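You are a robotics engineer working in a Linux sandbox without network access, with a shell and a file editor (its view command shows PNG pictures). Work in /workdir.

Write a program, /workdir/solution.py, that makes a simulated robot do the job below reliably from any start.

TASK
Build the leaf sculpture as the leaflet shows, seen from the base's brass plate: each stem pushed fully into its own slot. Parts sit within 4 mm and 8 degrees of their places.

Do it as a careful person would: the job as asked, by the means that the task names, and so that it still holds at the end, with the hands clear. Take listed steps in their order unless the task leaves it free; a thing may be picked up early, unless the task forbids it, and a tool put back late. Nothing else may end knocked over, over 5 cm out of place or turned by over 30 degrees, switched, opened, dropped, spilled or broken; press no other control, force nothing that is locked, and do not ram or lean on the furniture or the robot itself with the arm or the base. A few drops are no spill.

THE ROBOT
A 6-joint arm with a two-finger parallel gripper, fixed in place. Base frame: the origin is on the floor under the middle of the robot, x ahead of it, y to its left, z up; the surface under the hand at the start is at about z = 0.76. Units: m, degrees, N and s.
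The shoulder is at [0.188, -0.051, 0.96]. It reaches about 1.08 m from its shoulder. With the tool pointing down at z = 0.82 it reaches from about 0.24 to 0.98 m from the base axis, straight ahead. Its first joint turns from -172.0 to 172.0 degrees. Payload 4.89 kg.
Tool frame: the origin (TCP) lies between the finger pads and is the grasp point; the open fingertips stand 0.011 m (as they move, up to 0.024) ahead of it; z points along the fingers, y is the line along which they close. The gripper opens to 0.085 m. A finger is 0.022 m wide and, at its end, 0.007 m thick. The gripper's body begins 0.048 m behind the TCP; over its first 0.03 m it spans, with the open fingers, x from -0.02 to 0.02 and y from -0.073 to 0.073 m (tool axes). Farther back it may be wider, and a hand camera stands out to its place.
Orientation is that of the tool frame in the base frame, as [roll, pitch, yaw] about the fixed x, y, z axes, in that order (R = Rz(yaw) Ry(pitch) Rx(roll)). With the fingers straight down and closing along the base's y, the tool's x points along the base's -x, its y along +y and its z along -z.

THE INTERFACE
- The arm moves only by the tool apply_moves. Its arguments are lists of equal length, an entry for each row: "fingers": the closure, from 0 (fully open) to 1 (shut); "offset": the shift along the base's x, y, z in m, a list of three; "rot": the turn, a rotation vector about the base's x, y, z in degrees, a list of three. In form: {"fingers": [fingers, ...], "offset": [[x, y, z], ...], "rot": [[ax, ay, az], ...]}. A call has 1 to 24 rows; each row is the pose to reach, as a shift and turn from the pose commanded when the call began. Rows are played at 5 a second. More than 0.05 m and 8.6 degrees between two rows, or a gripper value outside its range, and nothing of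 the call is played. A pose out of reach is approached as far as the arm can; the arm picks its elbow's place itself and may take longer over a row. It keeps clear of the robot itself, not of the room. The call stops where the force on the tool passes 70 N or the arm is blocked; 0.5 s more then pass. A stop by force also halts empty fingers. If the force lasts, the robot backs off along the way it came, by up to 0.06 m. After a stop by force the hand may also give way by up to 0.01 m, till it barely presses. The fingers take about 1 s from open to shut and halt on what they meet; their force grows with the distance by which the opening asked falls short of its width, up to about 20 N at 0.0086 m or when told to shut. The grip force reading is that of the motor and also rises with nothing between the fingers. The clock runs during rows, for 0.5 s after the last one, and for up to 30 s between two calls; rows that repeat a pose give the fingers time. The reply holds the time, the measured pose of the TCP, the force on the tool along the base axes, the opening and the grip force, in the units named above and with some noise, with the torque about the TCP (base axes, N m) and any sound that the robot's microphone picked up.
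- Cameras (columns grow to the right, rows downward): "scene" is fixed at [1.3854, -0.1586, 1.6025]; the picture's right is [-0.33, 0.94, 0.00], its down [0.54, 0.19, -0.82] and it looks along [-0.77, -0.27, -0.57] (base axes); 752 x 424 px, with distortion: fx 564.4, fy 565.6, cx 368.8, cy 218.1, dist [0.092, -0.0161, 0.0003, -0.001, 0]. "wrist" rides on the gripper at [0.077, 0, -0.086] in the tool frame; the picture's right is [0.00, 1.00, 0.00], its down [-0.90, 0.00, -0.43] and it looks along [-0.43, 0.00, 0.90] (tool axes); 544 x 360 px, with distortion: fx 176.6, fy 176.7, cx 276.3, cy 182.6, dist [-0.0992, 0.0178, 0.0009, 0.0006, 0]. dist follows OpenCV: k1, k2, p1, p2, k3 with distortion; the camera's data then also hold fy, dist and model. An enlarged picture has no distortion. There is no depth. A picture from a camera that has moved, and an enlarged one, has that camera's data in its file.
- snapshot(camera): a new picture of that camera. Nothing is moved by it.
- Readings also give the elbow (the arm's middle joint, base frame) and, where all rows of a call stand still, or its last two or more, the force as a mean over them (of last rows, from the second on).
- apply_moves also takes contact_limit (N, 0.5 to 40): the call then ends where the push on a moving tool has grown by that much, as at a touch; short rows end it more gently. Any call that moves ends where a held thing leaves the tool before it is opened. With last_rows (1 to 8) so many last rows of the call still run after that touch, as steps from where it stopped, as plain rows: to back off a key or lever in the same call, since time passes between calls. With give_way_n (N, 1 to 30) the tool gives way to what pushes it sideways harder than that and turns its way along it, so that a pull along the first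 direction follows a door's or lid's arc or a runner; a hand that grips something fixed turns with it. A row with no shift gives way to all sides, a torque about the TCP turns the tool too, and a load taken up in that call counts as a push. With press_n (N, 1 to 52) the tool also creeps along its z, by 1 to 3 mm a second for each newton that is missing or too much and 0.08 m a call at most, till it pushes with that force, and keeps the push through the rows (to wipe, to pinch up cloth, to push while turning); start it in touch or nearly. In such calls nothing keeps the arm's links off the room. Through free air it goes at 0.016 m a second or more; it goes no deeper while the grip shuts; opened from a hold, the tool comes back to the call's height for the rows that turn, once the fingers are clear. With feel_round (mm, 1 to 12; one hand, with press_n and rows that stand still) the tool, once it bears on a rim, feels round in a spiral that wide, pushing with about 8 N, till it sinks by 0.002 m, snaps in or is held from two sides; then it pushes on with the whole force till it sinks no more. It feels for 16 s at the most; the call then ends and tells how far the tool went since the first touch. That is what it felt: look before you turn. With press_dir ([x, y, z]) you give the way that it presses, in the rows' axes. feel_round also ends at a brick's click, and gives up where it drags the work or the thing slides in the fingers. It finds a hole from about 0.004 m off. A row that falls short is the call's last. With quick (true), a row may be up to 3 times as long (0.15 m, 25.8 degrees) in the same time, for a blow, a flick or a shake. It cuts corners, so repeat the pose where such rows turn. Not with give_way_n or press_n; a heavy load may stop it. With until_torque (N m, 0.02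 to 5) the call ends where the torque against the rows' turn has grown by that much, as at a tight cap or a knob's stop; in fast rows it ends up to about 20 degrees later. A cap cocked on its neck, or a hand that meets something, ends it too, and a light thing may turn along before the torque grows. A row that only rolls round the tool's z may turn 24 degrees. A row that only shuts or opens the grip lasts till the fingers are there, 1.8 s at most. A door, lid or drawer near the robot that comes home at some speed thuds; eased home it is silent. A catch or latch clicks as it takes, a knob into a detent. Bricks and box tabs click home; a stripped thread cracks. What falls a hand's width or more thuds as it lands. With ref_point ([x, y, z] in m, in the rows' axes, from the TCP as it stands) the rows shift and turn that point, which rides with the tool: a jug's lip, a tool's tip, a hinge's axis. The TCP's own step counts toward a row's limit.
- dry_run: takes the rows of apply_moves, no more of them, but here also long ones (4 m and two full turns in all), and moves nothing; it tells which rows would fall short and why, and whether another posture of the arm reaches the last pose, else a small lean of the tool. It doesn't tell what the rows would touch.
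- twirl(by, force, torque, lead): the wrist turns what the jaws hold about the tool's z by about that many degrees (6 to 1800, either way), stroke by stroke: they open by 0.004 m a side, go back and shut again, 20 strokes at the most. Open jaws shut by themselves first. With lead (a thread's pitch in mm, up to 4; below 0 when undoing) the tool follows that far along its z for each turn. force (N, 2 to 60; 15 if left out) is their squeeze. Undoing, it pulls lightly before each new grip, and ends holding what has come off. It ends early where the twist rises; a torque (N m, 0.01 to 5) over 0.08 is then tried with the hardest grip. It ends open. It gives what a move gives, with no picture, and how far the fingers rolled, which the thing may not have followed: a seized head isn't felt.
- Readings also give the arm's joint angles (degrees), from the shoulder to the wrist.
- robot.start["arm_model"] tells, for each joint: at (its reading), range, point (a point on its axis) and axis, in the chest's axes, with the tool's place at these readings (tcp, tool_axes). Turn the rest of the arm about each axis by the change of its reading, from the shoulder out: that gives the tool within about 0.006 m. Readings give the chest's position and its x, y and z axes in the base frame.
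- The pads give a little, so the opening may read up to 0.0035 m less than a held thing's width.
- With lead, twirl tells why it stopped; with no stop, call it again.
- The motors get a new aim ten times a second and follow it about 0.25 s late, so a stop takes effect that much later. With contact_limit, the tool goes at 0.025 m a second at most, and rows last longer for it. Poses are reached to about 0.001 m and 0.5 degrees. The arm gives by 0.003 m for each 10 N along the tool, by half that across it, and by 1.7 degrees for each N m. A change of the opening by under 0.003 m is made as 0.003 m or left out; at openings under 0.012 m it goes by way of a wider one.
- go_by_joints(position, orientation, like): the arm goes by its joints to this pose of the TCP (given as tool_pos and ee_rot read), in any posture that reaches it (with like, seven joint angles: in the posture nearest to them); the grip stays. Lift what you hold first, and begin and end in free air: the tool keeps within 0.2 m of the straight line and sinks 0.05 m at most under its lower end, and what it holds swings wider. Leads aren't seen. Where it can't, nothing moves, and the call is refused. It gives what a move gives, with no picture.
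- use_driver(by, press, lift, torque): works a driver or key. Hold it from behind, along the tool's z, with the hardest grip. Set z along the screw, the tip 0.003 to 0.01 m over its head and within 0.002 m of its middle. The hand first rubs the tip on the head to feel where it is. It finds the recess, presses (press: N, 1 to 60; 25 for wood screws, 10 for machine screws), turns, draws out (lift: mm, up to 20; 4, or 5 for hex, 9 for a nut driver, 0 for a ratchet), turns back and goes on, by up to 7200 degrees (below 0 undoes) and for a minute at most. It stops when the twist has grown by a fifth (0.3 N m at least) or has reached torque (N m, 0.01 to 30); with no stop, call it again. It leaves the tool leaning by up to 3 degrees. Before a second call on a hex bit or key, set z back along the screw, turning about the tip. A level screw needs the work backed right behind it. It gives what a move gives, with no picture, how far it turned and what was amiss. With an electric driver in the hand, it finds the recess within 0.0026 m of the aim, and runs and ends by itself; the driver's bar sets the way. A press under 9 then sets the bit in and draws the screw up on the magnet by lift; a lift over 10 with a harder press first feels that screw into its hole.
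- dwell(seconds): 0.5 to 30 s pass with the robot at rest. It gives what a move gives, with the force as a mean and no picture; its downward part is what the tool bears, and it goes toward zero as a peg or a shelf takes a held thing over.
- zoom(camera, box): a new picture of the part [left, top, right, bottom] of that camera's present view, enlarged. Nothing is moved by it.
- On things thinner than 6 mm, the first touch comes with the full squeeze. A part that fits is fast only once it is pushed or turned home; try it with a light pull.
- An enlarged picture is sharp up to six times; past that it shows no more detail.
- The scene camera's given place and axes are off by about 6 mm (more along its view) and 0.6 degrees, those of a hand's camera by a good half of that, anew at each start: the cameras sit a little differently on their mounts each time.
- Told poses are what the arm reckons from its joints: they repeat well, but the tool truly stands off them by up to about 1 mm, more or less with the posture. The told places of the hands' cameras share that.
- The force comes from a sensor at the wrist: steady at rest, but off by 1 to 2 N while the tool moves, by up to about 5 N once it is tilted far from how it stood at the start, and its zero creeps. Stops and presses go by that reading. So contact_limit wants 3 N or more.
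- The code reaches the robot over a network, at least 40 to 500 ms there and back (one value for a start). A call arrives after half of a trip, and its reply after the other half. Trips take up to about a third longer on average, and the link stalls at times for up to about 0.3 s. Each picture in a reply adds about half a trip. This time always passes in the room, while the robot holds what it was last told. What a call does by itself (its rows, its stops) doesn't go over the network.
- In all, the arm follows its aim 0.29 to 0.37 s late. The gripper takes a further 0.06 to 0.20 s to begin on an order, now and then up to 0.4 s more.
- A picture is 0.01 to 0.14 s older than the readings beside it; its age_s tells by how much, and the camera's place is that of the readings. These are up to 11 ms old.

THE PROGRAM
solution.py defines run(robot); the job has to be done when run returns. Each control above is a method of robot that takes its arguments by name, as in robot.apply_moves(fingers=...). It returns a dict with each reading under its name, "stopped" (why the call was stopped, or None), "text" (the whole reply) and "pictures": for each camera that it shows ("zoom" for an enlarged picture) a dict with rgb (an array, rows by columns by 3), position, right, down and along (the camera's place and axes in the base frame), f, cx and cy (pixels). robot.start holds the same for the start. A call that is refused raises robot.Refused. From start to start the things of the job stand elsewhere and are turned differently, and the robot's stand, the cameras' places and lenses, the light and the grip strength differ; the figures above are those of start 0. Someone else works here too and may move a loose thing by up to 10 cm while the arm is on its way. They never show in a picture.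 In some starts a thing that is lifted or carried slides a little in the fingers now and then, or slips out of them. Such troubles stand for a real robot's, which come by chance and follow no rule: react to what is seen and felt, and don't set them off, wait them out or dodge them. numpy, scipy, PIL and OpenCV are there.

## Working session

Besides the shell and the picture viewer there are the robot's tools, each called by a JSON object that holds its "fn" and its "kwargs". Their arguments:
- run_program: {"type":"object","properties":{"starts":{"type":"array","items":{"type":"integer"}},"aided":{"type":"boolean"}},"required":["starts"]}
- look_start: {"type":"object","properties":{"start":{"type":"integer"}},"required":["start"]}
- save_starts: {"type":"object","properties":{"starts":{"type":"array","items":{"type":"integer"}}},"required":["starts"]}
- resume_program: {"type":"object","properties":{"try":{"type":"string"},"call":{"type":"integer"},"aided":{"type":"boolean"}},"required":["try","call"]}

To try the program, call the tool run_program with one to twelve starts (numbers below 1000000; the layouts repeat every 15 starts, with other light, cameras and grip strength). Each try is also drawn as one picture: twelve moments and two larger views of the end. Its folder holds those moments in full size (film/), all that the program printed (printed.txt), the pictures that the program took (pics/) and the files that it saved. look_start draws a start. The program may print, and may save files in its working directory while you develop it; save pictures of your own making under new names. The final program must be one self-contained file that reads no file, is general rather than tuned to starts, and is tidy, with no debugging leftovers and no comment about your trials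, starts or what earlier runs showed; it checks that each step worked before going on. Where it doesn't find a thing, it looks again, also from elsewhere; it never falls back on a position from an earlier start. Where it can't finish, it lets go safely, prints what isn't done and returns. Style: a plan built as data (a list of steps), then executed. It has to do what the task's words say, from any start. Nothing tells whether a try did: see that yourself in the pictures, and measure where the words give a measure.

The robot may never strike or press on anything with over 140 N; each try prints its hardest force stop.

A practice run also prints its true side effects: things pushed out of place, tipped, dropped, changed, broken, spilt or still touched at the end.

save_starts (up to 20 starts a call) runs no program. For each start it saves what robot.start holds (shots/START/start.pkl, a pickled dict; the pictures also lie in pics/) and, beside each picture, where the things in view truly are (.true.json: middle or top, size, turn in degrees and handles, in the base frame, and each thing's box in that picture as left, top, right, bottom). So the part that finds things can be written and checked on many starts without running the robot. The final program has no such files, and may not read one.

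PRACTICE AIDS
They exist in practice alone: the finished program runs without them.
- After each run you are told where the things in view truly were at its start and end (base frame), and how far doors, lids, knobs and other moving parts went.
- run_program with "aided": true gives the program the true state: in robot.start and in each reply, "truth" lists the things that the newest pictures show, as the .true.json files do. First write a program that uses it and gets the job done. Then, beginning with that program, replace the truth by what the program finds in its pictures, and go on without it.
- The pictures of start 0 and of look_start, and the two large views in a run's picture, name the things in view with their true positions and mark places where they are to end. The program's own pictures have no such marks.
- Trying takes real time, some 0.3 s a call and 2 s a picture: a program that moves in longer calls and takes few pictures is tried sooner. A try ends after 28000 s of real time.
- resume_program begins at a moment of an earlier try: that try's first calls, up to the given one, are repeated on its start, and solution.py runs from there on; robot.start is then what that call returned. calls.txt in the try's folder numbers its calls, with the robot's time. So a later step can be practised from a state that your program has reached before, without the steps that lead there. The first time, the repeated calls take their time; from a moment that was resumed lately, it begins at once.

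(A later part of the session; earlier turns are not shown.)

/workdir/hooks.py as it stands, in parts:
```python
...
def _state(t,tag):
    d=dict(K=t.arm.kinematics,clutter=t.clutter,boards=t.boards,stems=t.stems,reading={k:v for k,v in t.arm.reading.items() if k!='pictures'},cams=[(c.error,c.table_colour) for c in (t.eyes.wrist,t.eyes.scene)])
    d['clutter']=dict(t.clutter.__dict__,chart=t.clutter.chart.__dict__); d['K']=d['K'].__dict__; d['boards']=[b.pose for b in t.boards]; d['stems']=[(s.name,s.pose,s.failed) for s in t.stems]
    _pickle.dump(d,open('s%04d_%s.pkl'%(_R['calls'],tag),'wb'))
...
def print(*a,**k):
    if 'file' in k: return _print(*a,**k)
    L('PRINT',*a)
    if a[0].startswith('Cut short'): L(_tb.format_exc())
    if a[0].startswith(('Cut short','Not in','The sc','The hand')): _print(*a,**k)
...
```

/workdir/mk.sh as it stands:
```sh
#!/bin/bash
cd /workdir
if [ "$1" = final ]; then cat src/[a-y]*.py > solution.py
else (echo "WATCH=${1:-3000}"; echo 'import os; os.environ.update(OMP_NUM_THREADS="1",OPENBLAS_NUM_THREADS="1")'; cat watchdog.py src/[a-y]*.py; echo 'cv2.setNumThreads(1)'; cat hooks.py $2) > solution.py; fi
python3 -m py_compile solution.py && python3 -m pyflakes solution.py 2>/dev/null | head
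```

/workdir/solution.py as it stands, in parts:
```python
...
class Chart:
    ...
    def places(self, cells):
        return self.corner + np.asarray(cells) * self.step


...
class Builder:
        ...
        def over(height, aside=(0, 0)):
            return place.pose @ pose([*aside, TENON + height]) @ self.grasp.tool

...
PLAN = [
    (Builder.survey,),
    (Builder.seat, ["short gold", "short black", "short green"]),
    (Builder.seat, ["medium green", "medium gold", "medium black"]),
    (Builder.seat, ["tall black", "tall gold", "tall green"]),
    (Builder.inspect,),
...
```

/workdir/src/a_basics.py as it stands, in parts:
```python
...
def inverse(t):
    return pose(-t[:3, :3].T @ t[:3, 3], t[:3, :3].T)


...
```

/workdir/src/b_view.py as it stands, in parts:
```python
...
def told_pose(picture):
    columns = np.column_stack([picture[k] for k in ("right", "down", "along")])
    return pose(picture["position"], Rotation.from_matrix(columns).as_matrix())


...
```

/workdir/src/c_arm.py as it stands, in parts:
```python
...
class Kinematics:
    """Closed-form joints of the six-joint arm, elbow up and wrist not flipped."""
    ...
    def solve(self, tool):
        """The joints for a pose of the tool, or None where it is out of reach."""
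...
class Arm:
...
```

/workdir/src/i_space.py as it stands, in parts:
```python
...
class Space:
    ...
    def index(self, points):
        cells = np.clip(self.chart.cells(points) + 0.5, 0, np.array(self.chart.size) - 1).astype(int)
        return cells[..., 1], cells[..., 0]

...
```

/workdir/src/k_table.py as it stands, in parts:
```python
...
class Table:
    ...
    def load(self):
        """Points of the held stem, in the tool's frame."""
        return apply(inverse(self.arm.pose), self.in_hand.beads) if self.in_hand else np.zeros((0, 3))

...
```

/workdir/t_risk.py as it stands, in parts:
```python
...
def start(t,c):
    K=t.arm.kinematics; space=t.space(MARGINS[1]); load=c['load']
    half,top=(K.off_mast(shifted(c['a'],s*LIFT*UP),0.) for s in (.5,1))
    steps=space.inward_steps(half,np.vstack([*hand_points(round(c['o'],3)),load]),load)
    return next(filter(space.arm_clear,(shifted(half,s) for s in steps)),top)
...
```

```bash
cd /workdir; cat > e2.py <<'EOF'
import re,glob
s=open('src/a_basics.py').read()
doc='''"""Builds the leaf sculpture: nine stems, each pushed home in its own slot of the base.

The robot surveys the table with both cameras, finds the base, the packing block and the stems, and
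maps what else stands there. It then seats the stems in the leaflet's order, regrasping where no grasp
suits both places. Each grip and each insertion is checked by sight and by touch, a stem that slips is
sought and taken again, and the finished sculpture is looked over. The steps are listed in PLAN, at the
end of this file.
"""

'''
if not s.startswith('"""'): open('src/a_basics.py','w').write(doc+s)
for f in glob.glob('src/*.py'):
    t=open(f).read()
    print(f,re.findall(r'.*\b(?:option|options|candidate)\b.*',t)[:3]) if 'trial' in t else None
EOF
python3 e2.py | cut -c1-200; grep -n trial src/*.py | cut -c1-150
cat > lint.py <<'EOF'
import ast,builtins,collections,symtable
src=open('solution.py').read(); tree=ast.parse(src)
loads=collections.Counter()
for n in ast.walk(tree):
    if isinstance(n,ast.Name) and isinstance(n.ctx,ast.Load): loads[n.id]+=1
    if isinstance(n,ast.Attribute) and isinstance(n.ctx,ast.Load): loads[n.attr]+=1
top=symtable.symtable(src,'s','exec'); G={s.get_name() for s in top.get_symbols() if s.is_assigned() or s.is_imported() or s.is_namespace()}
print('unused globals',[g for g in G if not loads[g]])
for n in ast.walk(tree):
    if isinstance(n,ast.FunctionDef) and not loads[n.name] and not n.name.startswith('__'): print('unused def',n.name)
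    if isinstance(n,ast.Attribute) and isinstance(n.ctx,ast.Store) and not loads[n.attr]: print('unread attr',n.attr)
    if isinstance(n,ast.ClassDef):
        for b in n.body:
            if isinstance(b,(ast.Assign,ast.AnnAssign)):
                for m in ast.walk(b):
                    if isinstance(m,ast.Name) and isinstance(m.ctx,ast.Store) and not loads[m.id]: print('unused class const',m.id)
    if isinstance(n,ast.FunctionDef):
        used={m.id for m in ast.walk(n) if isinstance(m,ast.Name) and isinstance(m.ctx,ast.Load)}
        made={m.id for m in ast.walk(n) if isinstance(m,ast.Name) and isinstance(m.ctx,ast.Store)}|{a.arg for a in n.args.args}
        x=[v for v in made-used if not v.startswith('_') and v!='self']
        if x: print('unused local',n.name,x)
def walk(t):
    for s in t.get_symbols():
        if s.is_global() and s.is_referenced() and s.get_name() not in G and not hasattr(builtins,s.get_name()): print('UNDEFINED',t.get_name(),s.get_name())
    for c in t.get_children(): walk(c)
walk(top)
EOF
./mk.sh final; python3 lint.py
```

```text
src/e_boards.py []
src/c_arm.py ['    def play(self, rows, **options):', '                rot=[turn_between(origin, row).tolist() for row in part], **options)', '    def follow(self, rows, **options):']
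src/f_stems.py []
src/k_table.py ['    def carry(self, rows, **options):', '            self.arm.follow(rows, **options)']
src/c_arm.py:83:            trial = pose(tool[:3, 3] + sign * shift * out, turn(UP, yaw) @ tool[:3, :3])
src/c_arm.py:84:            trial = self.off_mast(self.off_mast(trial @ partner) @ inverse(partner))
src/c_arm.py:85:            a, b = self.joints(trial, SPARE), self.joints(trial @ partner, SPARE)
src/c_arm.py:87:                return trial
src/e_boards.py:102:        trials = []
src/e_boards.py:108:            trials.append((score, pose([*chart.places(np.add(cell, 70)), self.top], rotation)))
src/e_boards.py:109:        return max(trials, key=lambda trial: trial[0])[1]
src/e_boards.py:230:    trials = []
src/e_boards.py:232:        trials.append((agreement(block, views, 0.0008)[0], block.pose))
src/e_boards.py:233:    block.pose = max(trials, key=lambda trial: trial[0])[1]
src/f_stems.py:280:                trial = self.scores(stem, tries.reshape(-1, 3, 3))[0].reshape(len(kept), -1)
src/f_stems.py:281:                guesses, scores = tries[np.arange(len(kept)), trial.argmax(1)], trial.max(1)
src/k_table.py:48:        arm, space, load, trials = self.arm, self.space(MARGINS[0]), self.load(), []
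src/k_table.py:57:                trials.append((abs(yaw) / 900 + tool[2, 3] / 2 - worth, tool))
src/k_table.py:58:        for _, tool in sorted(trials, key=lambda trial: trial[0])[:5]:
unused globals ['run']
unused def run
```

```bash
cd /workdir; sed -i 's/\btrial\b/moved/g' src/c_arm.py; sed -i 's/\btrials\b/ranked/g; s/\btrial\b/entry/g' src/e_boards.py src/k_table.py; sed -i 's/\btrial\b/marks/g' src/f_stems.py; sed -n 272,282p src/f_stems.py; sed -n 80,88p src/c_arm.py; sed -n 98,110p src/e_boards.py;  sed -n 218,235p src/e_boards.py; ./mk.sh final; python3 lint.py; awk 'length>120' solution.py; cp solution.py final_v1.py; rm -rf src_bak_2005; cp -r src src_bak_2005
```

```text
                kept.append(order[0])
                order = order[abs(guesses[order, :2] - guesses[order[0], :2]).max((1, 2)) > apart]
            guesses, scores = guesses[kept], scores[kept]
            for reach in reaches:
                noise = random.normal(size=(len(kept), 40, 3, 3)) * random.random((len(kept), 40, 3, 1))
                tries = (guesses[:, None] + noise * [[0.001], [0.001], [0.2]] * reach).astype(np.float32)
                tries[:, 0] = guesses
                tries[:, :, 2] = unit(tries[:, :, 2])
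                marks = self.scores(stem, tries.reshape(-1, 3, 3))[0].reshape(len(kept), -1)
                guesses, scores = tries[np.arange(len(kept)), marks.argmax(1)], marks.max(1)
        return self.likely(stem, guesses, 0.15)
        """This pose, or one that is a little nearer, farther or turned, that is in reach with its partner."""
        out = unit((tool[:3, 3] - self.origin) * [1, 1, 0])
        for shift, sign, yaw in itertools.product(np.arange(0, 0.3, 0.015), (-1, 1), yaws):
            moved = pose(tool[:3, 3] + sign * shift * out, turn(UP, yaw) @ tool[:3, :3])
            moved = self.off_mast(self.off_mast(moved @ partner) @ inverse(partner))
            a, b = self.joints(moved, SPARE), self.joints(moved @ partner, SPARE)
            if a is not None and b is not None and abs(a - b).max() < 40:
                return moved
        return None
        for view in views:
            r, _, b = np.moveaxis(np.log((view.rgb + np.float32(8)) / (view.camera.table_colour + 8)), -1, 0)
            pale += view.on_plane((ramp(b - r, 0.1, 0.3) * ramp(b, -0.3, 0) - 0.5) * view.clear, chart, self.top)
        cells = (np.indices((141, 141)).T - 70) * chart.step
        ranked = []
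        for angle in range(-60, 61, 2):
            rotation = turn(UP, angle) @ self.pose[:3, :3]
            outside = (abs(cells @ rotation[:2, :2]) - self.size[:2] / 2).max(2)
            pattern = np.float32(outside < 0) - (abs(outside - 0.0075) < 0.0075)
            _, score, _, cell = cv2.minMaxLoc(cv2.matchTemplate(pale, pattern, cv2.TM_CCORR))
            ranked.append((score, pose([*chart.places(np.add(cell, 70)), self.top], rotation)))
        return max(ranked, key=lambda entry: entry[0])[1]

        return np.concatenate([x / spread] + [(view.project(holes[which])[0] - pixels).ravel()
                                              for view, (which, pixels) in zip(views, sightings)])

    place = placer()
    place(least_squares(misses, 0 * spread, x_scale=spread, loss="soft_l1", args=(place,)).x)
    for block in boards[1:] if free else ():
        square_up(block, views)
    settle([*itertools.product(boards, views), *landmarks], placer(), spread, (0.003, 0.002, 0.0015, 0.001, 0.001))


def square_up(block, views):
    """The block's pattern repeats each quarter turn, but its holes are oblong."""
    ranked = []
    for block.pose in (block.pose, slid(block.pose, (0, 0, np.pi / 2))):
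        ranked.append((agreement(block, views, 0.0008)[0], block.pose))
    block.pose = max(ranked, key=lambda entry: entry[0])[1]


unused globals ['run']
unused def run
```

```bash
cd /workdir; grep -n "while " solution.py; ls runs/035_start145 | grep -v -E "^[dfms][0-9]{4}"
```

```text
1111:            while len(order) and len(kept) < keep:
1576:        while poses[-1][2, 3] < TABLE + 0.55:
2093:        """Find the boards and the stems; while one is missing, look again."""
calls.txt
film
film.png
log.txt
pics
printed.txt
solution.py
```

{"fn": "run_program", "kwargs": {"starts": [200,201,202,203]}}

```text
start 200: the program ran to its end; ended at 1070 s after 645 calls; force stops 0; side effects: none; picture: runs/036_start200/film.png
truly, at the start (base frame, m): sculpture base middle [0.165, -0.538, 0.776], turned -19.0 degrees; short gold leaf stem middle [0.578, -0.433, 0.794], turned 151.0 degrees; short green leaf stem middle [0.672, -0.694, 0.765], turned -12.0 degrees; short black leaf stem middle [0.722, -0.684, 0.765], turned 35.0 degrees; medium gold leaf stem middle [0.686, -0.407, 0.765], turned -91.0 degrees; medium green leaf stem middle [0.581, -0.648, 0.784], turned 137.0 degrees; medium black leaf stem middle [0.65, -0.532, 0.84], turned -180.0 degrees; tall gold leaf stem middle [0.789, -0.559, 0.765], turned 50.0 degrees; tall green leaf stem middle [0.541, -0.534, 0.787], turned 86.0 degrees; tall black leaf stem middle [0.585, -0.597, 0.863], turned -180.0 degrees; sculpture leaflet middle [0.234, -0.813, 0.893], turned 178.0 degrees; teaspoon middle [-0.14, -0.74, 0.767], turned 80.0 degrees; mug middle [-0.26, -0.75, 0.807], turned 150.0 degrees
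truly, at the end (base frame, m): sculpture base middle [0.165, -0.538, 0.776], turned -19.0 degrees; short gold leaf stem middle [0.01, -0.497, 0.826], turned 161.0 degrees; short green leaf stem middle [0.283, -0.566, 0.826], turned -20.0 degrees; short black leaf stem middle [0.161, -0.55, 0.826], turned -20.0 degrees; medium gold leaf stem middle [0.237, -0.576, 0.848], turned -19.0 degrees; medium green leaf stem middle [0.085, -0.524, 0.848], turned 160.0 degrees; medium black leaf stem middle [0.312, -0.602, 0.848], turned 160.0 degrees; tall gold leaf stem middle [0.131, -0.514, 0.871], turned -20.0 degrees; tall green leaf stem middle [0.207, -0.54, 0.871], turned -20.0 degrees; tall black leaf stem middle [0.056, -0.488, 0.871], turned 159.0 degrees; sculpture leaflet middle [0.234, -0.813, 0.893], turned 178.0 degrees; teaspoon middle [-0.14, -0.74, 0.767], turned 80.0 degrees
truly, parts that move: remote power key slides from 0 (shut) to 2 (open) mm: -0 at the start, -0 to -0 on the way, -0 at the end; remote louder key slides from 0 (shut) to 2 (open) mm: -0 at the start, -0 to -0 on the way, -0 at the end; remote quieter key slides from 0 (shut) to 2 (open) mm: -0 at the start, -0 to -0 on the way, -0 at the end; remote channel key slides from 0 (shut) to 2 (open) mm: -0 at the start, -0 to -0 on the way, -0 at the end; remote mute key slides from 0 (shut) to 2 (open) mm: -0 at the start, -0 to -0 on the way, -0 at the end; spray trigger turns from 0 (shut) to 20 (open) degrees: -0 at the start, -0 to -0 on the way, -0 at the end; left table drawer slides from 0 (shut) to 330 (open) mm: 0 at the start, 0 to 0 on the way, 0 at the end; right table drawer slides from 0 (shut) to 330 (open) mm: 0 at the start, 0 to 0 on the way, 0 at the end
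short gold stem: the stem slipped out of the fingers
short green stem: stopped in row 5: the held thing left the tool; the commanded pose is now the measured one
short green stem: the stem slipped out of the fingers
tall black stem: stopped in row 5: the held thing left the tool; the commanded pose is now the measured one
The sculpture is built.

start 201: the program ran to its end; ended at 981 s after 553 calls; force stops 0; side effects: none; picture: runs/036_start201/film.png
truly, at the start (base frame, m): sculpture base middle [0.291, -0.55, 0.776], turned -11.0 degrees; short gold leaf stem middle [0.802, -0.469, 0.765], turned 92.0 degrees; short green leaf stem middle [0.695, -0.358, 0.765], turned 111.0 degrees; short black leaf stem middle [0.55, -0.355, 0.765], turned 102.0 degrees; medium gold leaf stem middle [0.643, -0.395, 0.787], turned -148.0 degrees; medium green leaf stem middle [0.574, -0.678, 0.765], turned -169.0 degrees; medium black leaf stem middle [0.778, -0.65, 0.774], turned 139.0 degrees; tall gold leaf stem middle [0.591, -0.513, 0.787], turned 70.0 degrees; tall green leaf stem middle [0.467, -0.627, 0.765], turned 106.0 degrees; tall black leaf stem middle [0.586, -0.458, 0.787], turned -114.0 degrees
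truly, at the end (base frame, m): sculpture base middle [0.291, -0.55, 0.776], turned -11.0 degrees; short gold leaf stem middle [0.132, -0.532, 0.826], turned -12.0 degrees; short green leaf stem middle [0.411, -0.561, 0.826], turned -12.0 degrees; short black leaf stem middle [0.289, -0.562, 0.826], turned -10.0 degrees; medium gold leaf stem middle [0.368, -0.576, 0.848], turned -12.0 degrees; medium green leaf stem middle [0.211, -0.547, 0.848], turned 167.0 degrees; medium black leaf stem middle [0.447, -0.591, 0.848], turned -11.0 degrees; tall gold leaf stem middle [0.254, -0.531, 0.871], turned -12.0 degrees; tall green leaf stem middle [0.333, -0.546, 0.871], turned 168.0 degrees; tall black leaf stem middle [0.176, -0.516, 0.871], turned 167.0 degrees; sculpture leaflet middle [0.343, -0.765, 0.893], turned -179.0 degrees; teaspoon middle [-0.09, -0.69, 0.767], turned 80.0 degrees; tumbler middle [0.07, -0.92, 0.806], turned 180.0 degrees
truly, parts that move: remote power key slides from 0 (shut) to 2 (open) mm: -0 at the start, -0 to -0 on the way, -0 at the end; remote louder key slides from 0 (shut) to 2 (open) mm: -0 at the start, -0 to -0 on the way, -0 at the end; remote channel key slides from 0 (shut) to 2 (open) mm: -0 at the start, -0 to -0 on the way, -0 at the end; remote quieter key slides from 0 (shut) to 2 (open) mm: -0 at the start, -0 to -0 on the way, -0 at the end; remote mute key slides from 0 (shut) to 2 (open) mm: -0 at the start, -0 to -0 on the way, -0 at the end; spray trigger turns from 0 (shut) to 20 (open) degrees: -0 at the start, -0 to -0 on the way, -0 at the end; left table drawer slides from 0 (shut) to 330 (open) mm: 0 at the start, 0 to 0 on the way, 0 at the end; right table drawer slides from 0 (shut) to 330 (open) mm: 0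 at the start, 0 to 0 on the way, 0 at the end
The sculpture is built.

start 202: the program ran to its end; ended at 1086 s after 616 calls; force stops 0; side effects: none; picture: runs/036_start202/film.png
truly, at the start (base frame, m): sculpture base middle [0.188, -0.515, 0.776], turned -20.0 degrees; short gold leaf stem middle [0.521, -0.409, 0.765], turned -33.0 degrees; short green leaf stem middle [0.622, -0.405, 0.765], turned -81.0 degrees; short black leaf stem middle [0.541, -0.706, 0.765], turned 11.0 degrees; medium gold leaf stem middle [0.447, -0.538, 0.765], turned 87.0 degrees; medium green leaf stem middle [0.754, -0.581, 0.765], turned 174.0 degrees; medium black leaf stem middle [0.7, -0.521, 0.84], turned -179.0 degrees; tall gold leaf stem middle [0.675, -0.74, 0.765], turned 179.0 degrees; tall green leaf stem middle [0.809, -0.564, 0.765], turned 42.0 degrees; tall black leaf stem middle [0.52, -0.623, 0.765], turned -141.0 degrees; leaf packing block middle [0.635, -0.522, 0.772], turned -179.0 degrees
truly, at the end (base frame, m): sculpture base middle [0.188, -0.515, 0.776], turned -20.0 degrees; short gold leaf stem middle [0.034, -0.472, 0.826], turned 160.0 degrees; short green leaf stem middle [0.305, -0.545, 0.826], turned 160.0 degrees; short black leaf stem middle [0.184, -0.527, 0.826], turned -20.0 degrees; medium gold leaf stem middle [0.26, -0.554, 0.848], turned 159.0 degrees; medium green leaf stem middle [0.109, -0.499, 0.848], turned -22.0 degrees; medium black leaf stem middle [0.335, -0.581, 0.848], turned -22.0 degrees; tall gold leaf stem middle [0.155, -0.491, 0.871], turned 159.0 degrees; tall green leaf stem middle [0.23, -0.518, 0.871], turned -21.0 degrees; tall black leaf stem middle [0.08, -0.463, 0.871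], turned -22.0 degrees; sculpture leaflet middle [0.264, -0.808, 0.893], turned -179.0 degrees; teaspoon middle [-0.09, -0.74, 0.767], turned 80.0 degrees
truly, parts that move: remote power key slides from 0 (shut) to 2 (open) mm: -0 at the start, -0 to -0 on the way, -0 at the end; remote louder key slides from 0 (shut) to 2 (open) mm: -0 at the start, -0 to -0 on the way, -0 at the end; remote channel key slides from 0 (shut) to 2 (open) mm: -0 at the start, -0 to -0 on the way, -0 at the end; remote mute key slides from 0 (shut) to 2 (open) mm: -0 at the start, -0 to -0 on the way, -0 at the end; remote quieter key slides from 0 (shut) to 2 (open) mm: -0 at the start, -0 to -0 on the way, -0 at the end; spray trigger turns from 0 (shut) to 20 (open) degrees: -0 at the start, -0 to -0 on the way, -0 at the end; left table drawer slides from 0 (shut) to 330 (open) mm: 0 at the start, 0 to 0 on the way, 0 at the end; right table drawer slides from 0 (shut) to 330 (open) mm: 0 at the start, 0 to 0 on the way, 0 at the end
medium green stem: held so, it leaves no room for the hand
The sculpture is built.

start 203: the program ran to its end; ended at 1169 s after 788 calls; force stops 0; side effects: none; picture: runs/036_start203/film.png
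truly, at the start (base frame, m): sculpture base middle [0.274, -0.397, 0.776], turned -180.0 degrees; short gold leaf stem middle [0.852, -0.416, 0.765], turned 25.0 degrees; short green leaf stem middle [0.594, -0.648, 0.765], turned -180.0 degrees; short black leaf stem middle [0.522, -0.473, 0.765], turned 108.0 degrees; medium gold leaf stem middle [0.699, -0.389, 0.787], turned 44.0 degrees; medium green leaf stem middle [0.827, -0.371, 0.774], turned 4.0 degrees; medium black leaf stem middle [0.871, -0.512, 0.765], turned -128.0 degrees; tall gold leaf stem middle [0.62, -0.547, 0.863], turned 180.0 degrees; tall green leaf stem middle [0.801, -0.583, 0.765], turned 137.0 degrees; tall black leaf stem middle [0.685, -0.352, 0.765], turned 90.0 degrees; sculpture leaflet middle [0.3, -0.702, 0.893], turned 177.0 degrees
truly, at the end (base frame, m): sculpture base middle [0.274, -0.397, 0.776], turned -180.0 degrees; short gold leaf stem middle [0.433, -0.384, 0.826], turned -1.0 degrees; short green leaf stem middle [0.154, -0.409, 0.826], turned -1.0 degrees; short black leaf stem middle [0.274, -0.384, 0.826], turned 179.0 degrees; medium gold leaf stem middle [0.193, -0.385, 0.848], turned -1.0 degrees; medium green leaf stem middle [0.354, -0.384, 0.848], turned -1.0 degrees; medium black leaf stem middle [0.114, -0.385, 0.848], turned 179.0 degrees; tall gold leaf stem middle [0.314, -0.408, 0.871], turned -180.0 degrees; tall green leaf stem middle [0.233, -0.409, 0.871], turned 179.0 degrees; tall black leaf stem middle [0.394, -0.409, 0.871], turned 180.0 degrees; sculpture leaflet middle [0.3, -0.702, 0.893], turned 177.0 degrees
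truly, parts that move: remote power key slides from 0 (shut) to 2 (open) mm: -0 at the start, -0 to -0 on the way, -0 at the end; remote louder key slides from 0 (shut) to 2 (open) mm: -0 at the start, -0 to -0 on the way, -0 at the end; remote channel key slides from 0 (shut) to 2 (open) mm: -0 at the start, -0 to -0 on the way, -0 at the end; remote mute key slides from 0 (shut) to 2 (open) mm: -0 at the start, -0 to -0 on the way, -0 at the end; remote quieter key slides from 0 (shut) to 2 (open) mm: -0 at the start, -0 to -0 on the way, -0 at the end; spray trigger turns from 0 (shut) to 20 (open) degrees: -0 at the start, -0 to -0 on the way, -0 at the end; left table drawer slides from 0 (shut) to 330 (open) mm: 0 at the start, 0 to 0 on the way, 0 at the end; right table drawer slides from 0 (shut) to 330 (open) mm: 0 at the start, 0 to 0 on the way, 0 at the end
short green stem: the stem slipped out of the fingers
medium gold stem: held so, it leaves no room for the hand
medium black stem: the stem slipped out of the fingers
The sculpture is built.
```

```bash
cd /workdir; cmp solution.py final_v1.py && echo same; cat > chk.py <<'EOF'
# stdin lines: start | base x y yaw | then x y z yaw for sgo sgr sbl mgo mgr mbl tgo tgr tbl
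import sys,numpy as np
slot=[0,7,4,6,2,8,3,5,1]; Z=[.8255]*3+[.848]*3+[.8705]*3
for l in sys.stdin:
    v=[float(x) for x in l.replace(',',' ').split()]; b=np.array(v[1:3]); a=np.radians(v[3]); S=np.reshape(v[4:],(9,4))
    r=np.array([np.cos(a),np.sin(a)]); n=np.array([np.sin(a),-np.cos(a)])
    e=[np.linalg.norm([*(s[:2]-b-(k-4)*.04*r-(.012 if k%2==0 else -.012)*n),s[2]-z]) for s,k,z in zip(S,slot,Z)]
    print(int(v[0]),'worst %.1f mm'%(1e3*max(e)),'%.0f deg'%abs((S[:,3]-v[3]+90)%180-90).max())
EOF
python3 chk.py <<'EOF'
200 .165 -.538 -19 .01 -.497 .826 161 .283 -.566 .826 -20 .161 -.55 .826 -20 .237 -.576 .848 -19 .085 -.524 .848 160 .312 -.602 .848 160 .131 -.514 .871 -20 .207 -.54 .871 -20 .056 -.488 .871 159
201 .291 -.55 -11 .132 -.532 .826 -12 .411 -.561 .826 -12 .289 -.562 .826 -10 .368 -.576 .848 -12 .211 -.547 .848 167 .447 -.591 .848 -11 .254 -.531 .871 -12 .333 -.546 .871 168 .176 -.516 .871 167
202 .188 -.515 -20 .034 -.472 .826 160 .305 -.545 .826 160 .184 -.527 .826 -20 .26 -.554 .848 159 .109 -.499 .848 -22 .335 -.581 .848 -22 .155 -.491 .871 159 .23 -.518 .871 -21 .08 -.463 .871 -22
203 .274 -.397 -180 .433 -.384 .826 -1 .154 -.409 .826 -1 .274 -.384 .826 179 .193 -.385 .848 -1 .354 -.384 .848 -1 .114 -.385 .848 179 .314 -.408 .871 -180 .233 -.409 .871 179 .394 -.409 .871 180
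EOF
python3 - <<'EOF'
import cv2,numpy as np
ims=[cv2.imread(f'runs/036_start{s}/film.png')[600:] for s in (200,202)]
cv2.imwrite('v/a.png',np.vstack(ims))
EOF
```

```text
same
200 worst 0.9 mm 2 deg
201 worst 1.8 mm 2 deg
202 worst 1.2 mm 2 deg
203 worst 1.5 mm 1 deg
```

View /workdir/v/a.png

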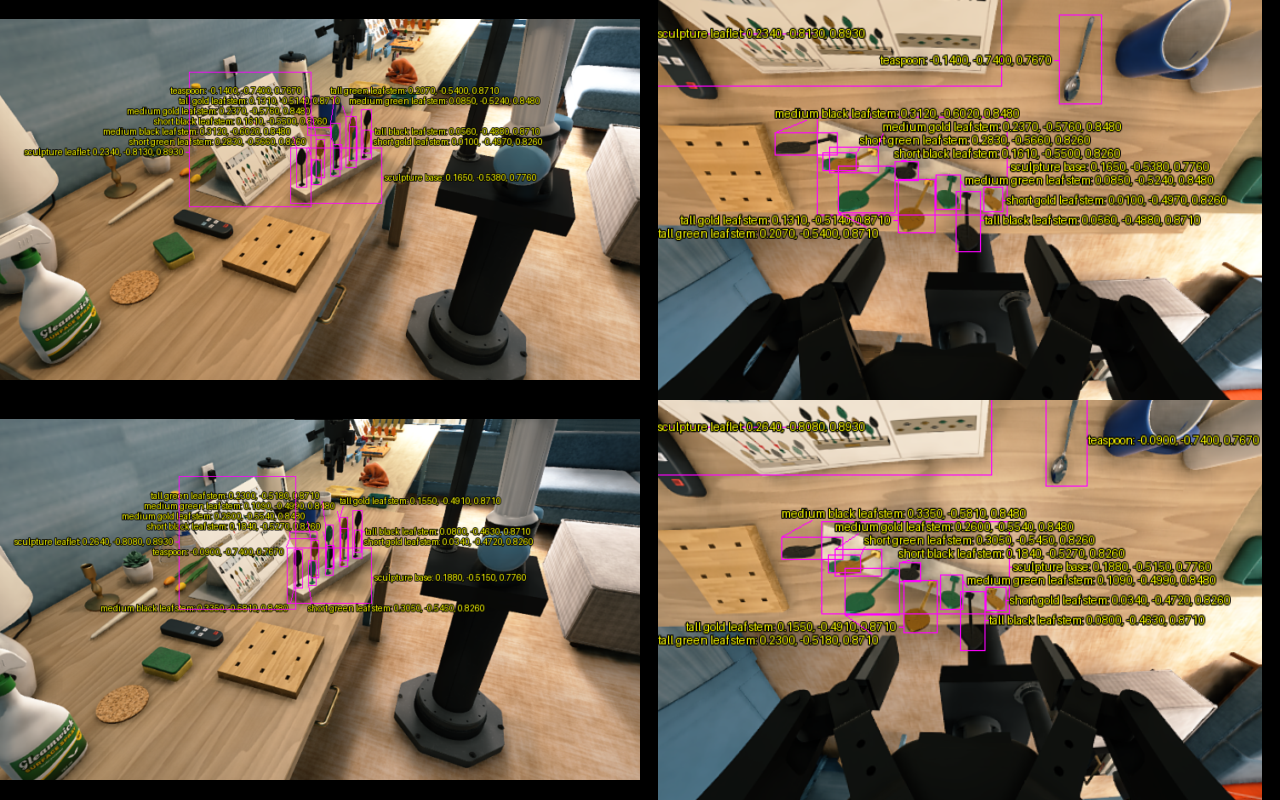

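{"fn": "run_program", "kwargs": {"starts": [204,205,206,207]}}

```text
start 204: the program ran to its end; ended at 1915 s after 1105 calls; force stops 0; side effects: none; picture: runs/037_start204/film.png
truly, at the start (base frame, m): sculpture base middle [0.172, -0.524, 0.776], turned -163.0 degrees; short gold leaf stem middle [0.663, -0.693, 0.771], turned -165.0 degrees; short green leaf stem middle [0.764, -0.461, 0.765], turned 24.0 degrees; short black leaf stem middle [0.808, -0.512, 0.775], turned 108.0 degrees; medium gold leaf stem middle [0.554, -0.41, 0.765], turned 92.0 degrees; medium green leaf stem middle [0.562, -0.57, 0.787], turned 54.0 degrees; medium black leaf stem middle [0.7, -0.532, 0.84], turned 180.0 degrees; tall gold leaf stem middle [0.746, -0.653, 0.765], turned 105.0 degrees; tall green leaf stem middle [0.853, -0.59, 0.765], turned -103.0 degrees; tall black leaf stem middle [0.527, -0.634, 0.765], turned -169.0 degrees; sculpture leaflet middle [0.25, -0.765, 0.893], turned 177.0 degrees
truly, at the end (base frame, m): sculpture base middle [0.172, -0.524, 0.776], turned -163.0 degrees; short gold leaf stem middle [0.321, -0.464, 0.826], turned -164.0 degrees; short green leaf stem middle [0.061, -0.571, 0.826], turned 17.0 degrees; short black leaf stem middle [0.168, -0.512, 0.826], turned -163.0 degrees; medium gold leaf stem middle [0.092, -0.536, 0.848], turned 17.0 degrees; medium green leaf stem middle [0.244, -0.488, 0.848], turned 17.0 degrees; medium black leaf stem middle [0.015, -0.56, 0.848], turned 16.0 degrees; tall gold leaf stem middle [0.214, -0.523, 0.871], turned -163.0 degrees; tall green leaf stem middle [0.137, -0.547, 0.871], turned -164.0 degrees; tall black leaf stem middle [0.29, -0.499,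 0.871], turned 17.0 degrees; sculpture leaflet middle [0.25, -0.767, 0.893], turned 177.0 degrees; teaspoon middle [-0.09, -0.74, 0.767], turned 80.0 degrees; mug middle [-0.21, -0.75, 0.807], turned 150.0 degrees; right table drawer middle [-0.05, -0.56, 0.65], slid to 0.0 (shut 0.0, open 0.33)
truly, parts that move: remote power key slides from 0 (shut) to 2 (open) mm: -0 at the start, -0 to -0 on the way, -0 at the end; remote louder key slides from 0 (shut) to 2 (open) mm: -0 at the start, -0 to -0 on the way, -0 at the end; remote channel key slides from 0 (shut) to 2 (open) mm: -0 at the start, -0 to -0 on the way, -0 at the end; remote quieter key slides from 0 (shut) to 2 (open) mm: -0 at the start, -0 to -0 on the way, -0 at the end; remote mute key slides from 0 (shut) to 2 (open) mm: -0 at the start, -0 to -0 on the way, -0 at the end; spray trigger turns from 0 (shut) to 20 (open) degrees: -0 at the start, -0 to -0 on the way, -0 at the end; left table drawer slides from 0 (shut) to 330 (open) mm: 0 at the start, 0 to 0 on the way, 0 at the end; right table drawer slides from 0 (shut) to 330 (open) mm: 0 at the start, 0 to 0 on the way, 0 at the end
medium gold stem: the stem slipped out of the fingers
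tall black stem: it turns in the fingers
tall black stem: stopped in row 5: the held thing left the tool; the commanded pose is now the measured one
tall black stem: it turns in the fingers
tall green stem: held so, it leaves no room for the hand
tall black stem: stopped in row 5: the held thing left the tool; the commanded pose is now the measured one
tall gold stem: held so, it leaves no room for the hand
tall gold stem: held so, it leaves no room for the hand
tall gold stem: the stem slipped out of the fingers
tall gold stem: the stem slipped out of the fingers
tall gold stem: the stem slipped out of the fingers
tall gold stem: stopped in row 5: the held thing left the tool; the commanded pose is now the measured one
The sculpture is built.

start 205: the program ran to its end; ended at 1570 s after 1026 calls; force stops 0; side effects: none; picture: runs/037_start205/film.png
truly, at the start (base frame, m): sculpture base middle [0.196, -0.437, 0.776], turned -27.0 degrees; short gold leaf stem middle [0.725, -0.547, 0.765], turned -50.0 degrees; short green leaf stem middle [0.782, -0.53, 0.765], turned -25.0 degrees; short black leaf stem middle [0.583, -0.588, 0.765], turned 27.0 degrees; medium gold leaf stem middle [0.515, -0.311, 0.765], turned 133.0 degrees; medium green leaf stem middle [0.57, -0.432, 0.84], turned -180.0 degrees; medium black leaf stem middle [0.744, -0.54, 0.775], turned -48.0 degrees; tall gold leaf stem middle [0.664, -0.345, 0.787], turned -119.0 degrees; tall green leaf stem middle [0.7, -0.497, 0.863], turned -180.0 degrees; tall black leaf stem middle [0.846, -0.412, 0.774], turned 177.0 degrees; sculpture leaflet middle [0.326, -0.683, 0.893], turned -179.0 degrees; teaspoon middle [-0.09, -0.64, 0.767], turned 80.0 degrees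; tumbler middle [0.07, -0.87, 0.806], turned 180.0 degrees; yellow tulip middle [0.326, -0.858, 0.768], turned 5.0 degrees
truly, at the end (base frame, m): sculpture base middle [0.196, -0.437, 0.776], turned -27.0 degrees; short gold leaf stem middle [0.048, -0.375, 0.826], turned 153.0 degrees; short green leaf stem middle [0.308, -0.481, 0.826], turned -30.0 degrees; short black leaf stem middle [0.191, -0.448, 0.826], turned 152.0 degrees; medium gold leaf stem middle [0.262, -0.484, 0.848], turned -29.0 degrees; medium green leaf stem middle [0.12, -0.411, 0.848], turned -29.0 degrees; medium black leaf stem middle [0.333, -0.52, 0.848], turned 154.0 degrees; tall gold leaf stem middle [0.166, -0.408, 0.871], turned 151.0 degrees; tall green leaf stem middle [0.237, -0.444, 0.871], turned 151.0 degrees; tall black leaf stem middle [0.095, -0.371, 0.871], turned -29.0 degrees; sculpture leaflet middle [0.326, -0.683, 0.893], turned -179.0 degrees; teaspoon middle [-0.09, -0.64, 0.767], turned 80.0 degrees; mug middle [-0.21, -0.65, 0.807], turned 150.0 degrees
truly, parts that move: remote power key slides from 0 (shut) to 2 (open) mm: -0 at the start, -0 to -0 on the way, -0 at the end; remote louder key slides from 0 (shut) to 2 (open) mm: -0 at the start, -0 to -0 on the way, -0 at the end; remote channel key slides from 0 (shut) to 2 (open) mm: -0 at the start, -0 to -0 on the way, -0 at the end; remote quieter key slides from 0 (shut) to 2 (open) mm: -0 at the start, -0 to -0 on the way, -0 at the end; remote mute key slides from 0 (shut) to 2 (open) mm: -0 at the start, -0 to -0 on the way, -0 at the end; spray trigger turns from 0 (shut) to 20 (open) degrees: -0 at the start, -0 to -0 on the way, -0 at the end; left table drawer slides from 0 (shut) to 330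 (open) mm: 0 at the start, 0 to 0 on the way, 0 at the end; right table drawer slides from 0 (shut) to 330 (open) mm: 0 at the start, 0 to 0 on the way, 0 at the end
short black stem: the stem slipped out of the fingers
short green stem: held so, it leaves no room for the hand
Cut short: 'NoneType' object is not subscriptable
short gold stem: the stem slipped out of the fingers
The sculpture is built.

start 206: the program ran to its end; ended at 1060 s after 696 calls; force stops 0; side effects: none; picture: runs/037_start206/film.png
truly, at the start (base frame, m): sculpture base middle [0.226, -0.547, 0.776], turned 177.0 degrees; short gold leaf stem middle [0.651, -0.492, 0.765], turned 170.0 degrees; short green leaf stem middle [0.655, -0.386, 0.765], turned 172.0 degrees; short black leaf stem middle [0.444, -0.474, 0.788], turned -93.0 degrees; medium gold leaf stem middle [0.435, -0.316, 0.765], turned 112.0 degrees; medium green leaf stem middle [0.651, -0.314, 0.765], turned -117.0 degrees; medium black leaf stem middle [0.721, -0.437, 0.768], turned 90.0 degrees; tall gold leaf stem middle [0.47, -0.505, 0.863], turned 180.0 degrees; tall green leaf stem middle [0.468, -0.65, 0.765], turned 179.0 degrees; tall black leaf stem middle [0.65, -0.328, 0.772], turned -111.0 degrees
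truly, at the end (base frame, m): sculpture base middle [0.226, -0.547, 0.776], turned 177.0 degrees; short gold leaf stem middle [0.387, -0.544, 0.826], turned -3.0 degrees; short green leaf stem middle [0.105, -0.552, 0.826], turned -4.0 degrees; short black leaf stem middle [0.227, -0.535, 0.826], turned 176.0 degrees; medium gold leaf stem middle [0.147, -0.53, 0.848], turned -3.0 degrees; medium green leaf stem middle [0.307, -0.54, 0.848], turned -4.0 degrees; medium black leaf stem middle [0.067, -0.526, 0.848], turned -5.0 degrees; tall gold leaf stem middle [0.265, -0.561, 0.871], turned 176.0 degrees; tall green leaf stem middle [0.185, -0.557, 0.871], turned 176.0 degrees; tall black leaf stem middle [0.345, -0.565, 0.871], turned 176.0 degrees; sculpture leaflet middle [0.2, -0.705, 0.893], turned 180.0 degrees; yellow tulip middle [0.226, -0.858, 0.768], turned 5.0 degrees; tumbler middle [-0.03, -0.87, 0.806], turned 180.0 degrees; lid middle [0.08, -1.02, 0.97], turned -180.0 degrees; orange tulip middle [0.207, -0.907, 0.768], turned 1.0 degrees
truly, parts that move: remote power key slides from 0 (shut) to 2 (open) mm: -0 at the start, -0 to -0 on the way, -0 at the end; remote louder key slides from 0 (shut) to 2 (open) mm: -0 at the start, -0 to -0 on the way, -0 at the end; remote quieter key slides from 0 (shut) to 2 (open) mm: -0 at the start, -0 to -0 on the way, -0 at the end; remote channel key slides from 0 (shut) to 2 (open) mm: -0 at the start, -0 to -0 on the way, -0 at the end; remote mute key slides from 0 (shut) to 2 (open) mm: -0 at the start, -0 to -0 on the way, -0 at the end; spray trigger turns from 0 (shut) to 20 (open) degrees: -0 at the start, -0 to -0 on the way, -0 at the end; left table drawer slides from 0 (shut) to 330 (open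) mm: 0 at the start, 0 to 0 on the way, 0 at the end; right table drawer slides from 0 (shut) to 330 (open) mm: 0 at the start, 0 to 0 on the way, 0 at the end
tall green stem: it turns in the fingers
The sculpture is built.

start 207: the program ran to its end; ended at 1020 s after 699 calls; force stops 0; side effects: none; picture: runs/037_start207/film.png
truly, at the start (base frame, m): sculpture base middle [0.27, -0.572, 0.776], turned -154.0 degrees; short gold leaf stem middle [0.56, -0.408, 0.765], turned 109.0 degrees; short green leaf stem middle [0.754, -0.412, 0.765], turned 57.0 degrees; short black leaf stem middle [0.512, -0.513, 0.765], turned -175.0 degrees; medium gold leaf stem middle [0.669, -0.461, 0.787], turned -138.0 degrees; medium green leaf stem middle [0.467, -0.651, 0.765], turned -42.0 degrees; medium black leaf stem middle [0.817, -0.508, 0.774], turned 171.0 degrees; tall gold leaf stem middle [0.628, -0.649, 0.765], turned 88.0 degrees; tall green leaf stem middle [0.756, -0.599, 0.765], turned 4.0 degrees; tall black leaf stem middle [0.617, -0.697, 0.788], turned -104.0 degrees; sculpture leaflet middle [0.297, -0.803, 0.893], turned -180.0 degrees
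truly, at the end (base frame, m): sculpture base middle [0.27, -0.572, 0.776], turned -154.0 degrees; short gold leaf stem middle [0.409, -0.491, 0.826], turned 25.0 degrees; short green leaf stem middle [0.167, -0.635, 0.826], turned 25.0 degrees; short black leaf stem middle [0.264, -0.561, 0.826], turned 25.0 degrees; medium gold leaf stem middle [0.192, -0.596, 0.848], turned -155.0 degrees; medium green leaf stem middle [0.337, -0.526, 0.848], turned 26.0 degrees; medium black leaf stem middle [0.121, -0.631, 0.848], turned -156.0 degrees; tall gold leaf stem middle [0.311, -0.566, 0.871], turned -154.0 degrees; tall green leaf stem middle [0.239, -0.6, 0.871], turned 26.0 degrees; tall black leaf stem middle [0.383, -0.531, 0.871], turned -152.0 degrees; sculpture leaflet middle [0.297, -0.803, 0.893], turned -180.0 degrees; teaspoon middle [-0.09, -0.74, 0.767], turned 80.0 degrees
truly, parts that move: remote power key slides from 0 (shut) to 2 (open) mm: 0.2 at the start, -0 to 0.2 on the way, -0 at the end; remote louder key slides from 0 (shut) to 2 (open) mm: -0 at the start, -0 to -0 on the way, -0 at the end; remote channel key slides from 0 (shut) to 2 (open) mm: -0 at the start, -0 to -0 on the way, -0 at the end; remote quieter key slides from 0 (shut) to 2 (open) mm: -0 at the start, -0 to -0 on the way, -0 at the end; remote mute key slides from 0 (shut) to 2 (open) mm: -0 at the start, -0 to -0 on the way, -0 at the end; spray trigger turns from 0 (shut) to 20 (open) degrees: -0 at the start, -0 to -0 on the way, -0 at the end; left table drawer slides from 0 (shut) to 330 (open) mm: 0 at the start, 0 to 0 on the way, 0 at the end; right table drawer slides from 0 (shut) to 330 (open) mm: 0 at the start, 0 to 0 on the way, 0 at the end
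The sculpture is built.
```

```bash
cd /workdir; python3 chk.py <<'EOF'
204 .172 -.524 -163 .321 -.464 .826 -164 .061 -.571 .826 17 .168 -.512 .826 -163 .092 -.536 .848 17 .244 -.488 .848 17 .015 -.56 .848 16 .214 -.523 .871 -163 .137 -.547 .871 -164 .29 -.499 .871 17
205 .196 -.437 -27 .048 -.375 .826 153 .308 -.481 .826 -30 .191 -.448 .826 152 .262 -.484 .848 -29 .12 -.411 .848 -29 .333 -.52 .848 154 .166 -.408 .871 151 .237 -.444 .871 151 .095 -.371 .871 -29
206 .226 -.547 177 .387 -.544 .826 -3 .105 -.552 .826 -4 .227 -.535 .826 176 .147 -.53 .848 -3 .307 -.54 .848 -4 .067 -.526 .848 -5 .265 -.561 .871 176 .185 -.557 .871 176 .345 -.565 .871 176
207 .27 -.572 -154 .409 -.491 .826 25 .167 -.635 .826 25 .264 -.561 .826 25 .192 -.596 .848 -155 .337 -.526 .848 26 .121 -.631 .848 -156 .311 -.566 .871 -154 .239 -.6 .871 26 .383 -.531 .871 -152
EOF
python3 - <<'EOF'
import itertools
L=[l.split() for l in open('runs/037_start205/calls.txt')]
out=[]
for k,g in itertools.groupby(L,key=lambda l:l[3]):
    g=list(g); out.append((int(g[0][0]),k[0],len(g),float(g[-1][1])))
s=''
for n,k,c,t in out:
    if n<560: s+=(f'[{n}]' if len(s)%7==0 else '')+f'{k}{c} '
print(s)
EOF
ls runs/037_start205/pics | sed -n '1,3p;$p'; ls runs/037_start205/pics | wc -l
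```

```text
204 worst 1.9 mm 1 deg
205 worst 1.1 mm 3 deg
206 worst 1.0 mm 2 deg
207 worst 1.0 mm 2 deg
[1]a2 z4 a3 z4 a1 z6 [21]a1 [22]z4 [26]a1 [27]z4 [31]a1 [32]z4 [36]a1 [37]z4 [41]a1 [42]z4 [46]a1 [47]z4 [51]a1 [52]z4 [56]a1 [57]z4 [61]a2 [63]z4 [67]a1 [68]z4 [72]a1 [73]z4 [77]a1 [78]z4 [82]a3 [85]z4 [89]a1 [90]z4 [94]a1 [95]z4 [99]a4 [103]z4 a1 z6 [114]a1 z4 a1 [120]z4 a1 z4 [129]a1 z4 a1 [135]z4 a1 z4 [144]a1 z4 a1 [150]z4 a1 z4 [159]a1 z4 a1 [165]z4 a1 z4 [174]a1 z4 a1 [180]z4 a3 z4 [191]a3 z2 a4 [200]z2 a7 z2 [211]a2 z2 a5 [220]z2 a5 z2 [229]a1 z2 a2 [234]z2 a1 z3 [240]a3 z2 a5 [250]z2 a2 z3 [257]a1 z3 a3 [264]z3 a2 z2 [271]a3 z2 a4 [280]z2 a7 z2 [291]a3 z2 a5 [301]z2 a1 z2 [306]a7 z2 a2 [317]z2 a4 z2 [325]a3 z3 a1 [332]z3 a4 z3 [342]a3 z3 a2 [350]z2 a3 z4 [359]a1 z6 a1 [367]z4 a1 z4 [376]a1 z4 a1 [382]z4 a1 z4 [391]a1 z4 a1 [397]z4 a1 z4 [406]a1 z4 a1 [412]z4 a1 z4 [421]a1 z4 a1 [427]z4 a1 z4 [436]a3 z4 a3 [446]z2 a5 z2 [455]a3 z2 a5 [465]z1 a10 z4 a1 z6 [487]a1 z4 a1 [493]z4 a1 z4 [502]a1 z4 a1 [508]z4 a1 z4 [517]a1 z4 a1 [523]z4 a1 z4 [532]a1 z4 a1 [538]z4 a1 z4 [547]a1 z4 a1 [553]z4 a3 
000_scene.json
000_scene.png
000_wrist.json
999_zoom.png
1178
```

```bash
cd /workdir; sed -n 1,57p src/c_arm.py; sed -n 89,117p src/c_arm.py; grep -n "solve(" src/*.py | grep -v linalg | cut -c1-170; sed -n '462,478p' runs/037_start205/calls.txt | tr '\n' ';'; ls runs/037_start205/pics | grep -E "^46[3-6]"
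```

```text
# ---------------------------------------------------------------------------
# The arm
# ---------------------------------------------------------------------------

SPARE = 1.0


class Kinematics:
    """Closed-form joints of the six-joint arm, elbow up and wrist not flipped."""

    # The robot's mast limits the swing of the first joint, by the lean of the second and by how far out the wrist is.
    LEAST_BY_LEAN = (11, 17, 24, 42, 46, 50, 56), (-113.5, -107.5, -107.5, -115.5, -119, -124, -142)
    LEAST_BY_WRIST = (0.275, 0.3, 0.32, 0.335, 0.36), (-105, -107, -109.5, -113, -140)
    MOST_BY_LEAN = (-25, -19, -15, -2, 3), (29, 37, 66, 96, 118)
    # The last four joints keep within these angles, clear of straight and of folded postures.
    EASY = np.array([(-180, 180), (-180, 180), (8, 156), (-6, 231), (14, 166), (-180, 180)])

    def __init__(self, start):
        model = start["arm_model"]
        real = [k for k, axis in enumerate(model["axis"]) if np.any(axis)]
        point = np.array(model["point"])[real]
        across, last = np.array(model["axis"])[[real[1], real[5]]]
        self.limits = np.clip(np.array(model["range"])[real] + [1, -1], *self.EASY.T[..., None])
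        self.origin = np.array(start["chest position"]) + point[0]

        def flat(v):
            return np.linalg.norm(v - across * (v @ across))

        self.upper, self.fore = flat(point[2] - point[1]), flat(point[3] - point[2])
        self.side = (point[4] - point[0]) @ across
        self.reach = (np.array(model["tcp"]) - point[4]) @ last
        self.link = np.linalg.norm(np.array(model["tcp"]) - self.reach * last - point[4])
        self.barred = []  # postures that the arm has turned out not to reach

    def solve(self, tool):
        """The joints for a pose of the tool, or None where it is out of reach."""
        x, z = tool[:3, 0], tool[:3, 2]
        centre = tool[:3, 3] - self.reach * z - self.origin
        radius = np.hypot(centre[0], centre[1])
        if radius < self.side + 0.03:
            return None
        swing = bearing(centre) - np.degrees(np.arcsin(self.side / radius))
        out, across = heading(swing), heading(swing + 90)
        link = unit(np.cross(z, across))
        wrist = centre - self.link * link
        r, h = wrist @ out, wrist[2]
        cosine = (r * r + h * h - self.upper ** 2 - self.fore ** 2) / (2 * self.upper * self.fore)
        if abs(cosine) > 1:
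            return None
        elbow = np.arccos(cosine)
        lift = np.arctan2(r, h) - np.arctan2(self.fore * np.sin(elbow), self.upper + self.fore * cosine)
        pitch = np.arctan2(-link[2], link @ out)
        yaw = np.arccos(np.clip(z @ across, -1, 1))
        roll = np.arctan2(np.cross(-link, x) @ z, -link @ x)
        return np.array([swing, *np.degrees([lift, elbow, lift + elbow - pitch, yaw, roll])])

    def joints(self, tool, spare=0.0):

    def chain(self, q):
        """The places of shoulder, elbow and wrist joints, and the tool's pose."""
        out, across = heading(q[0]), heading(q[0] + 90)

        def leaning(angle):
            return out * np.sin(np.radians(angle)) + UP * np.cos(np.radians(angle))

        elbow = self.origin + self.upper * leaning(q[1])
        wrist = elbow + self.fore * leaning(q[1] + q[2])
        link = leaning(q[1] + q[2] - q[3] + 90)
        centre = wrist + self.side * across + self.link * link
        z = turn(-link, q[4] - 90) @ np.cross(across, link)
        places = np.array([self.origin + self.side * across, elbow + self.side * across, elbow,
                           wrist, wrist + self.side * across, centre])
        return places, pose(centre + self.reach * z, axes(z, turn(z, q[5]) @ -link))


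class Blocked(Exception):
    """A step went otherwise than planned."""


class Surprised(Blocked):
    """Something is not where it was thought to be."""


class Arm:
    ROW_SHIFT, ROW_TURN, ROWS, FULL_OPENING = 0.045, 8.0, 22, 0.085

src/c_arm.py:35:    def solve(self, tool):
src/c_arm.py:59:        q = self.solve(tool)
src/c_arm.py:76:        q = self.solve(tool)
src/c_arm.py:135:        places = self.kinematics.chain(self.kinematics.solve(self.pose))[0]
src/c_arm.py:146:        qa, qb = self.kinematics.solve(a), self.kinematics.solve(b)
src/c_arm.py:171:                for q in np.linspace(kinematics.solve(a), kinematics.solve(b), 250)[1:-1]] + [b]
src/c_arm.py:203:                self.kinematics.barred.append(self.kinematics.solve(self.pose))
src/i_space.py:239:        places = self.kinematics.chain(self.kinematics.solve(tool))[0]
462 647.5 s apply_moves;463 649.1 s apply_moves;464 651.1 s apply_moves;465 651.2 s zoom;466 656.4 s apply_moves;467 665.4 s apply_moves;468 667.6 s apply_moves;469 669.0 s apply_moves;470 671.0 s apply_moves;471 674.6 s apply_moves;472 675.8 s apply_moves;473 678.0 s apply_moves;474 679.2 s apply_moves;475 682.0 s apply_moves;476 682.2 s zoom;477 682.4 s zoom;478 682.6 s zoom;463_zoom.json
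463_zoom.png
464_zoom.json
464_zoom.png
465_zoom.json
465_zoom.png
```

{"fn": "save_starts", "kwargs": {"starts": [205]}}

```text
shots/205: start.pkl, pics/000_scene.true.json, pics/000_wrist.true.json
```

```bash
cd /workdir; export OMP_NUM_THREADS=1; cat > t_x.py <<'EOF'
exec(open('dev2.py').read())
import json
st=pickle.load(open('shots/205/start.pkl','rb')); a=Arm.__new__(Arm); a.reading=st; K=Kinematics(st)
mount=inverse(a.pose)@told_pose(st['pictures']['wrist'])
L=[l.split() for l in open('runs/037_start205/calls.txt')]
z=[int(l[0]) for l in L if l[3]=='zoom']
for c in (453,454,458,459,465,476):
    if c not in z: continue
    k=z.index(c)+1; j=json.load(open('runs/037_start205/pics/%03d_zoom.json'%k)); j=j.get('zoom',j)
    tool=told_pose({n:np.array(v) if isinstance(v,list) else v for n,v in j.items()})@inverse(mount); q=K.solve(tool)
    print(c,k,tool[:3,3].round(3),None if q is None else q.round(1))
print(np.array(st['arm_model']['range']))
EOF
python3 t_x.py
```

```text
Traceback (most recent call last):
  File "/workdir/t_x.py", line 9, in <module>
    k=z.index(c)+1; j=json.load(open('runs/037_start205/pics/%03d_zoom.json'%k)); j=j.get('zoom',j)
                                ~~~~^^^^^^^^^^^^^^^^^^^^^^^^^^^^^^^^^^^^^^^^^^^
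FileNotFoundError: [Errno 2] No such file or directory: 'runs/037_start205/pics/283_zoom.json'
```

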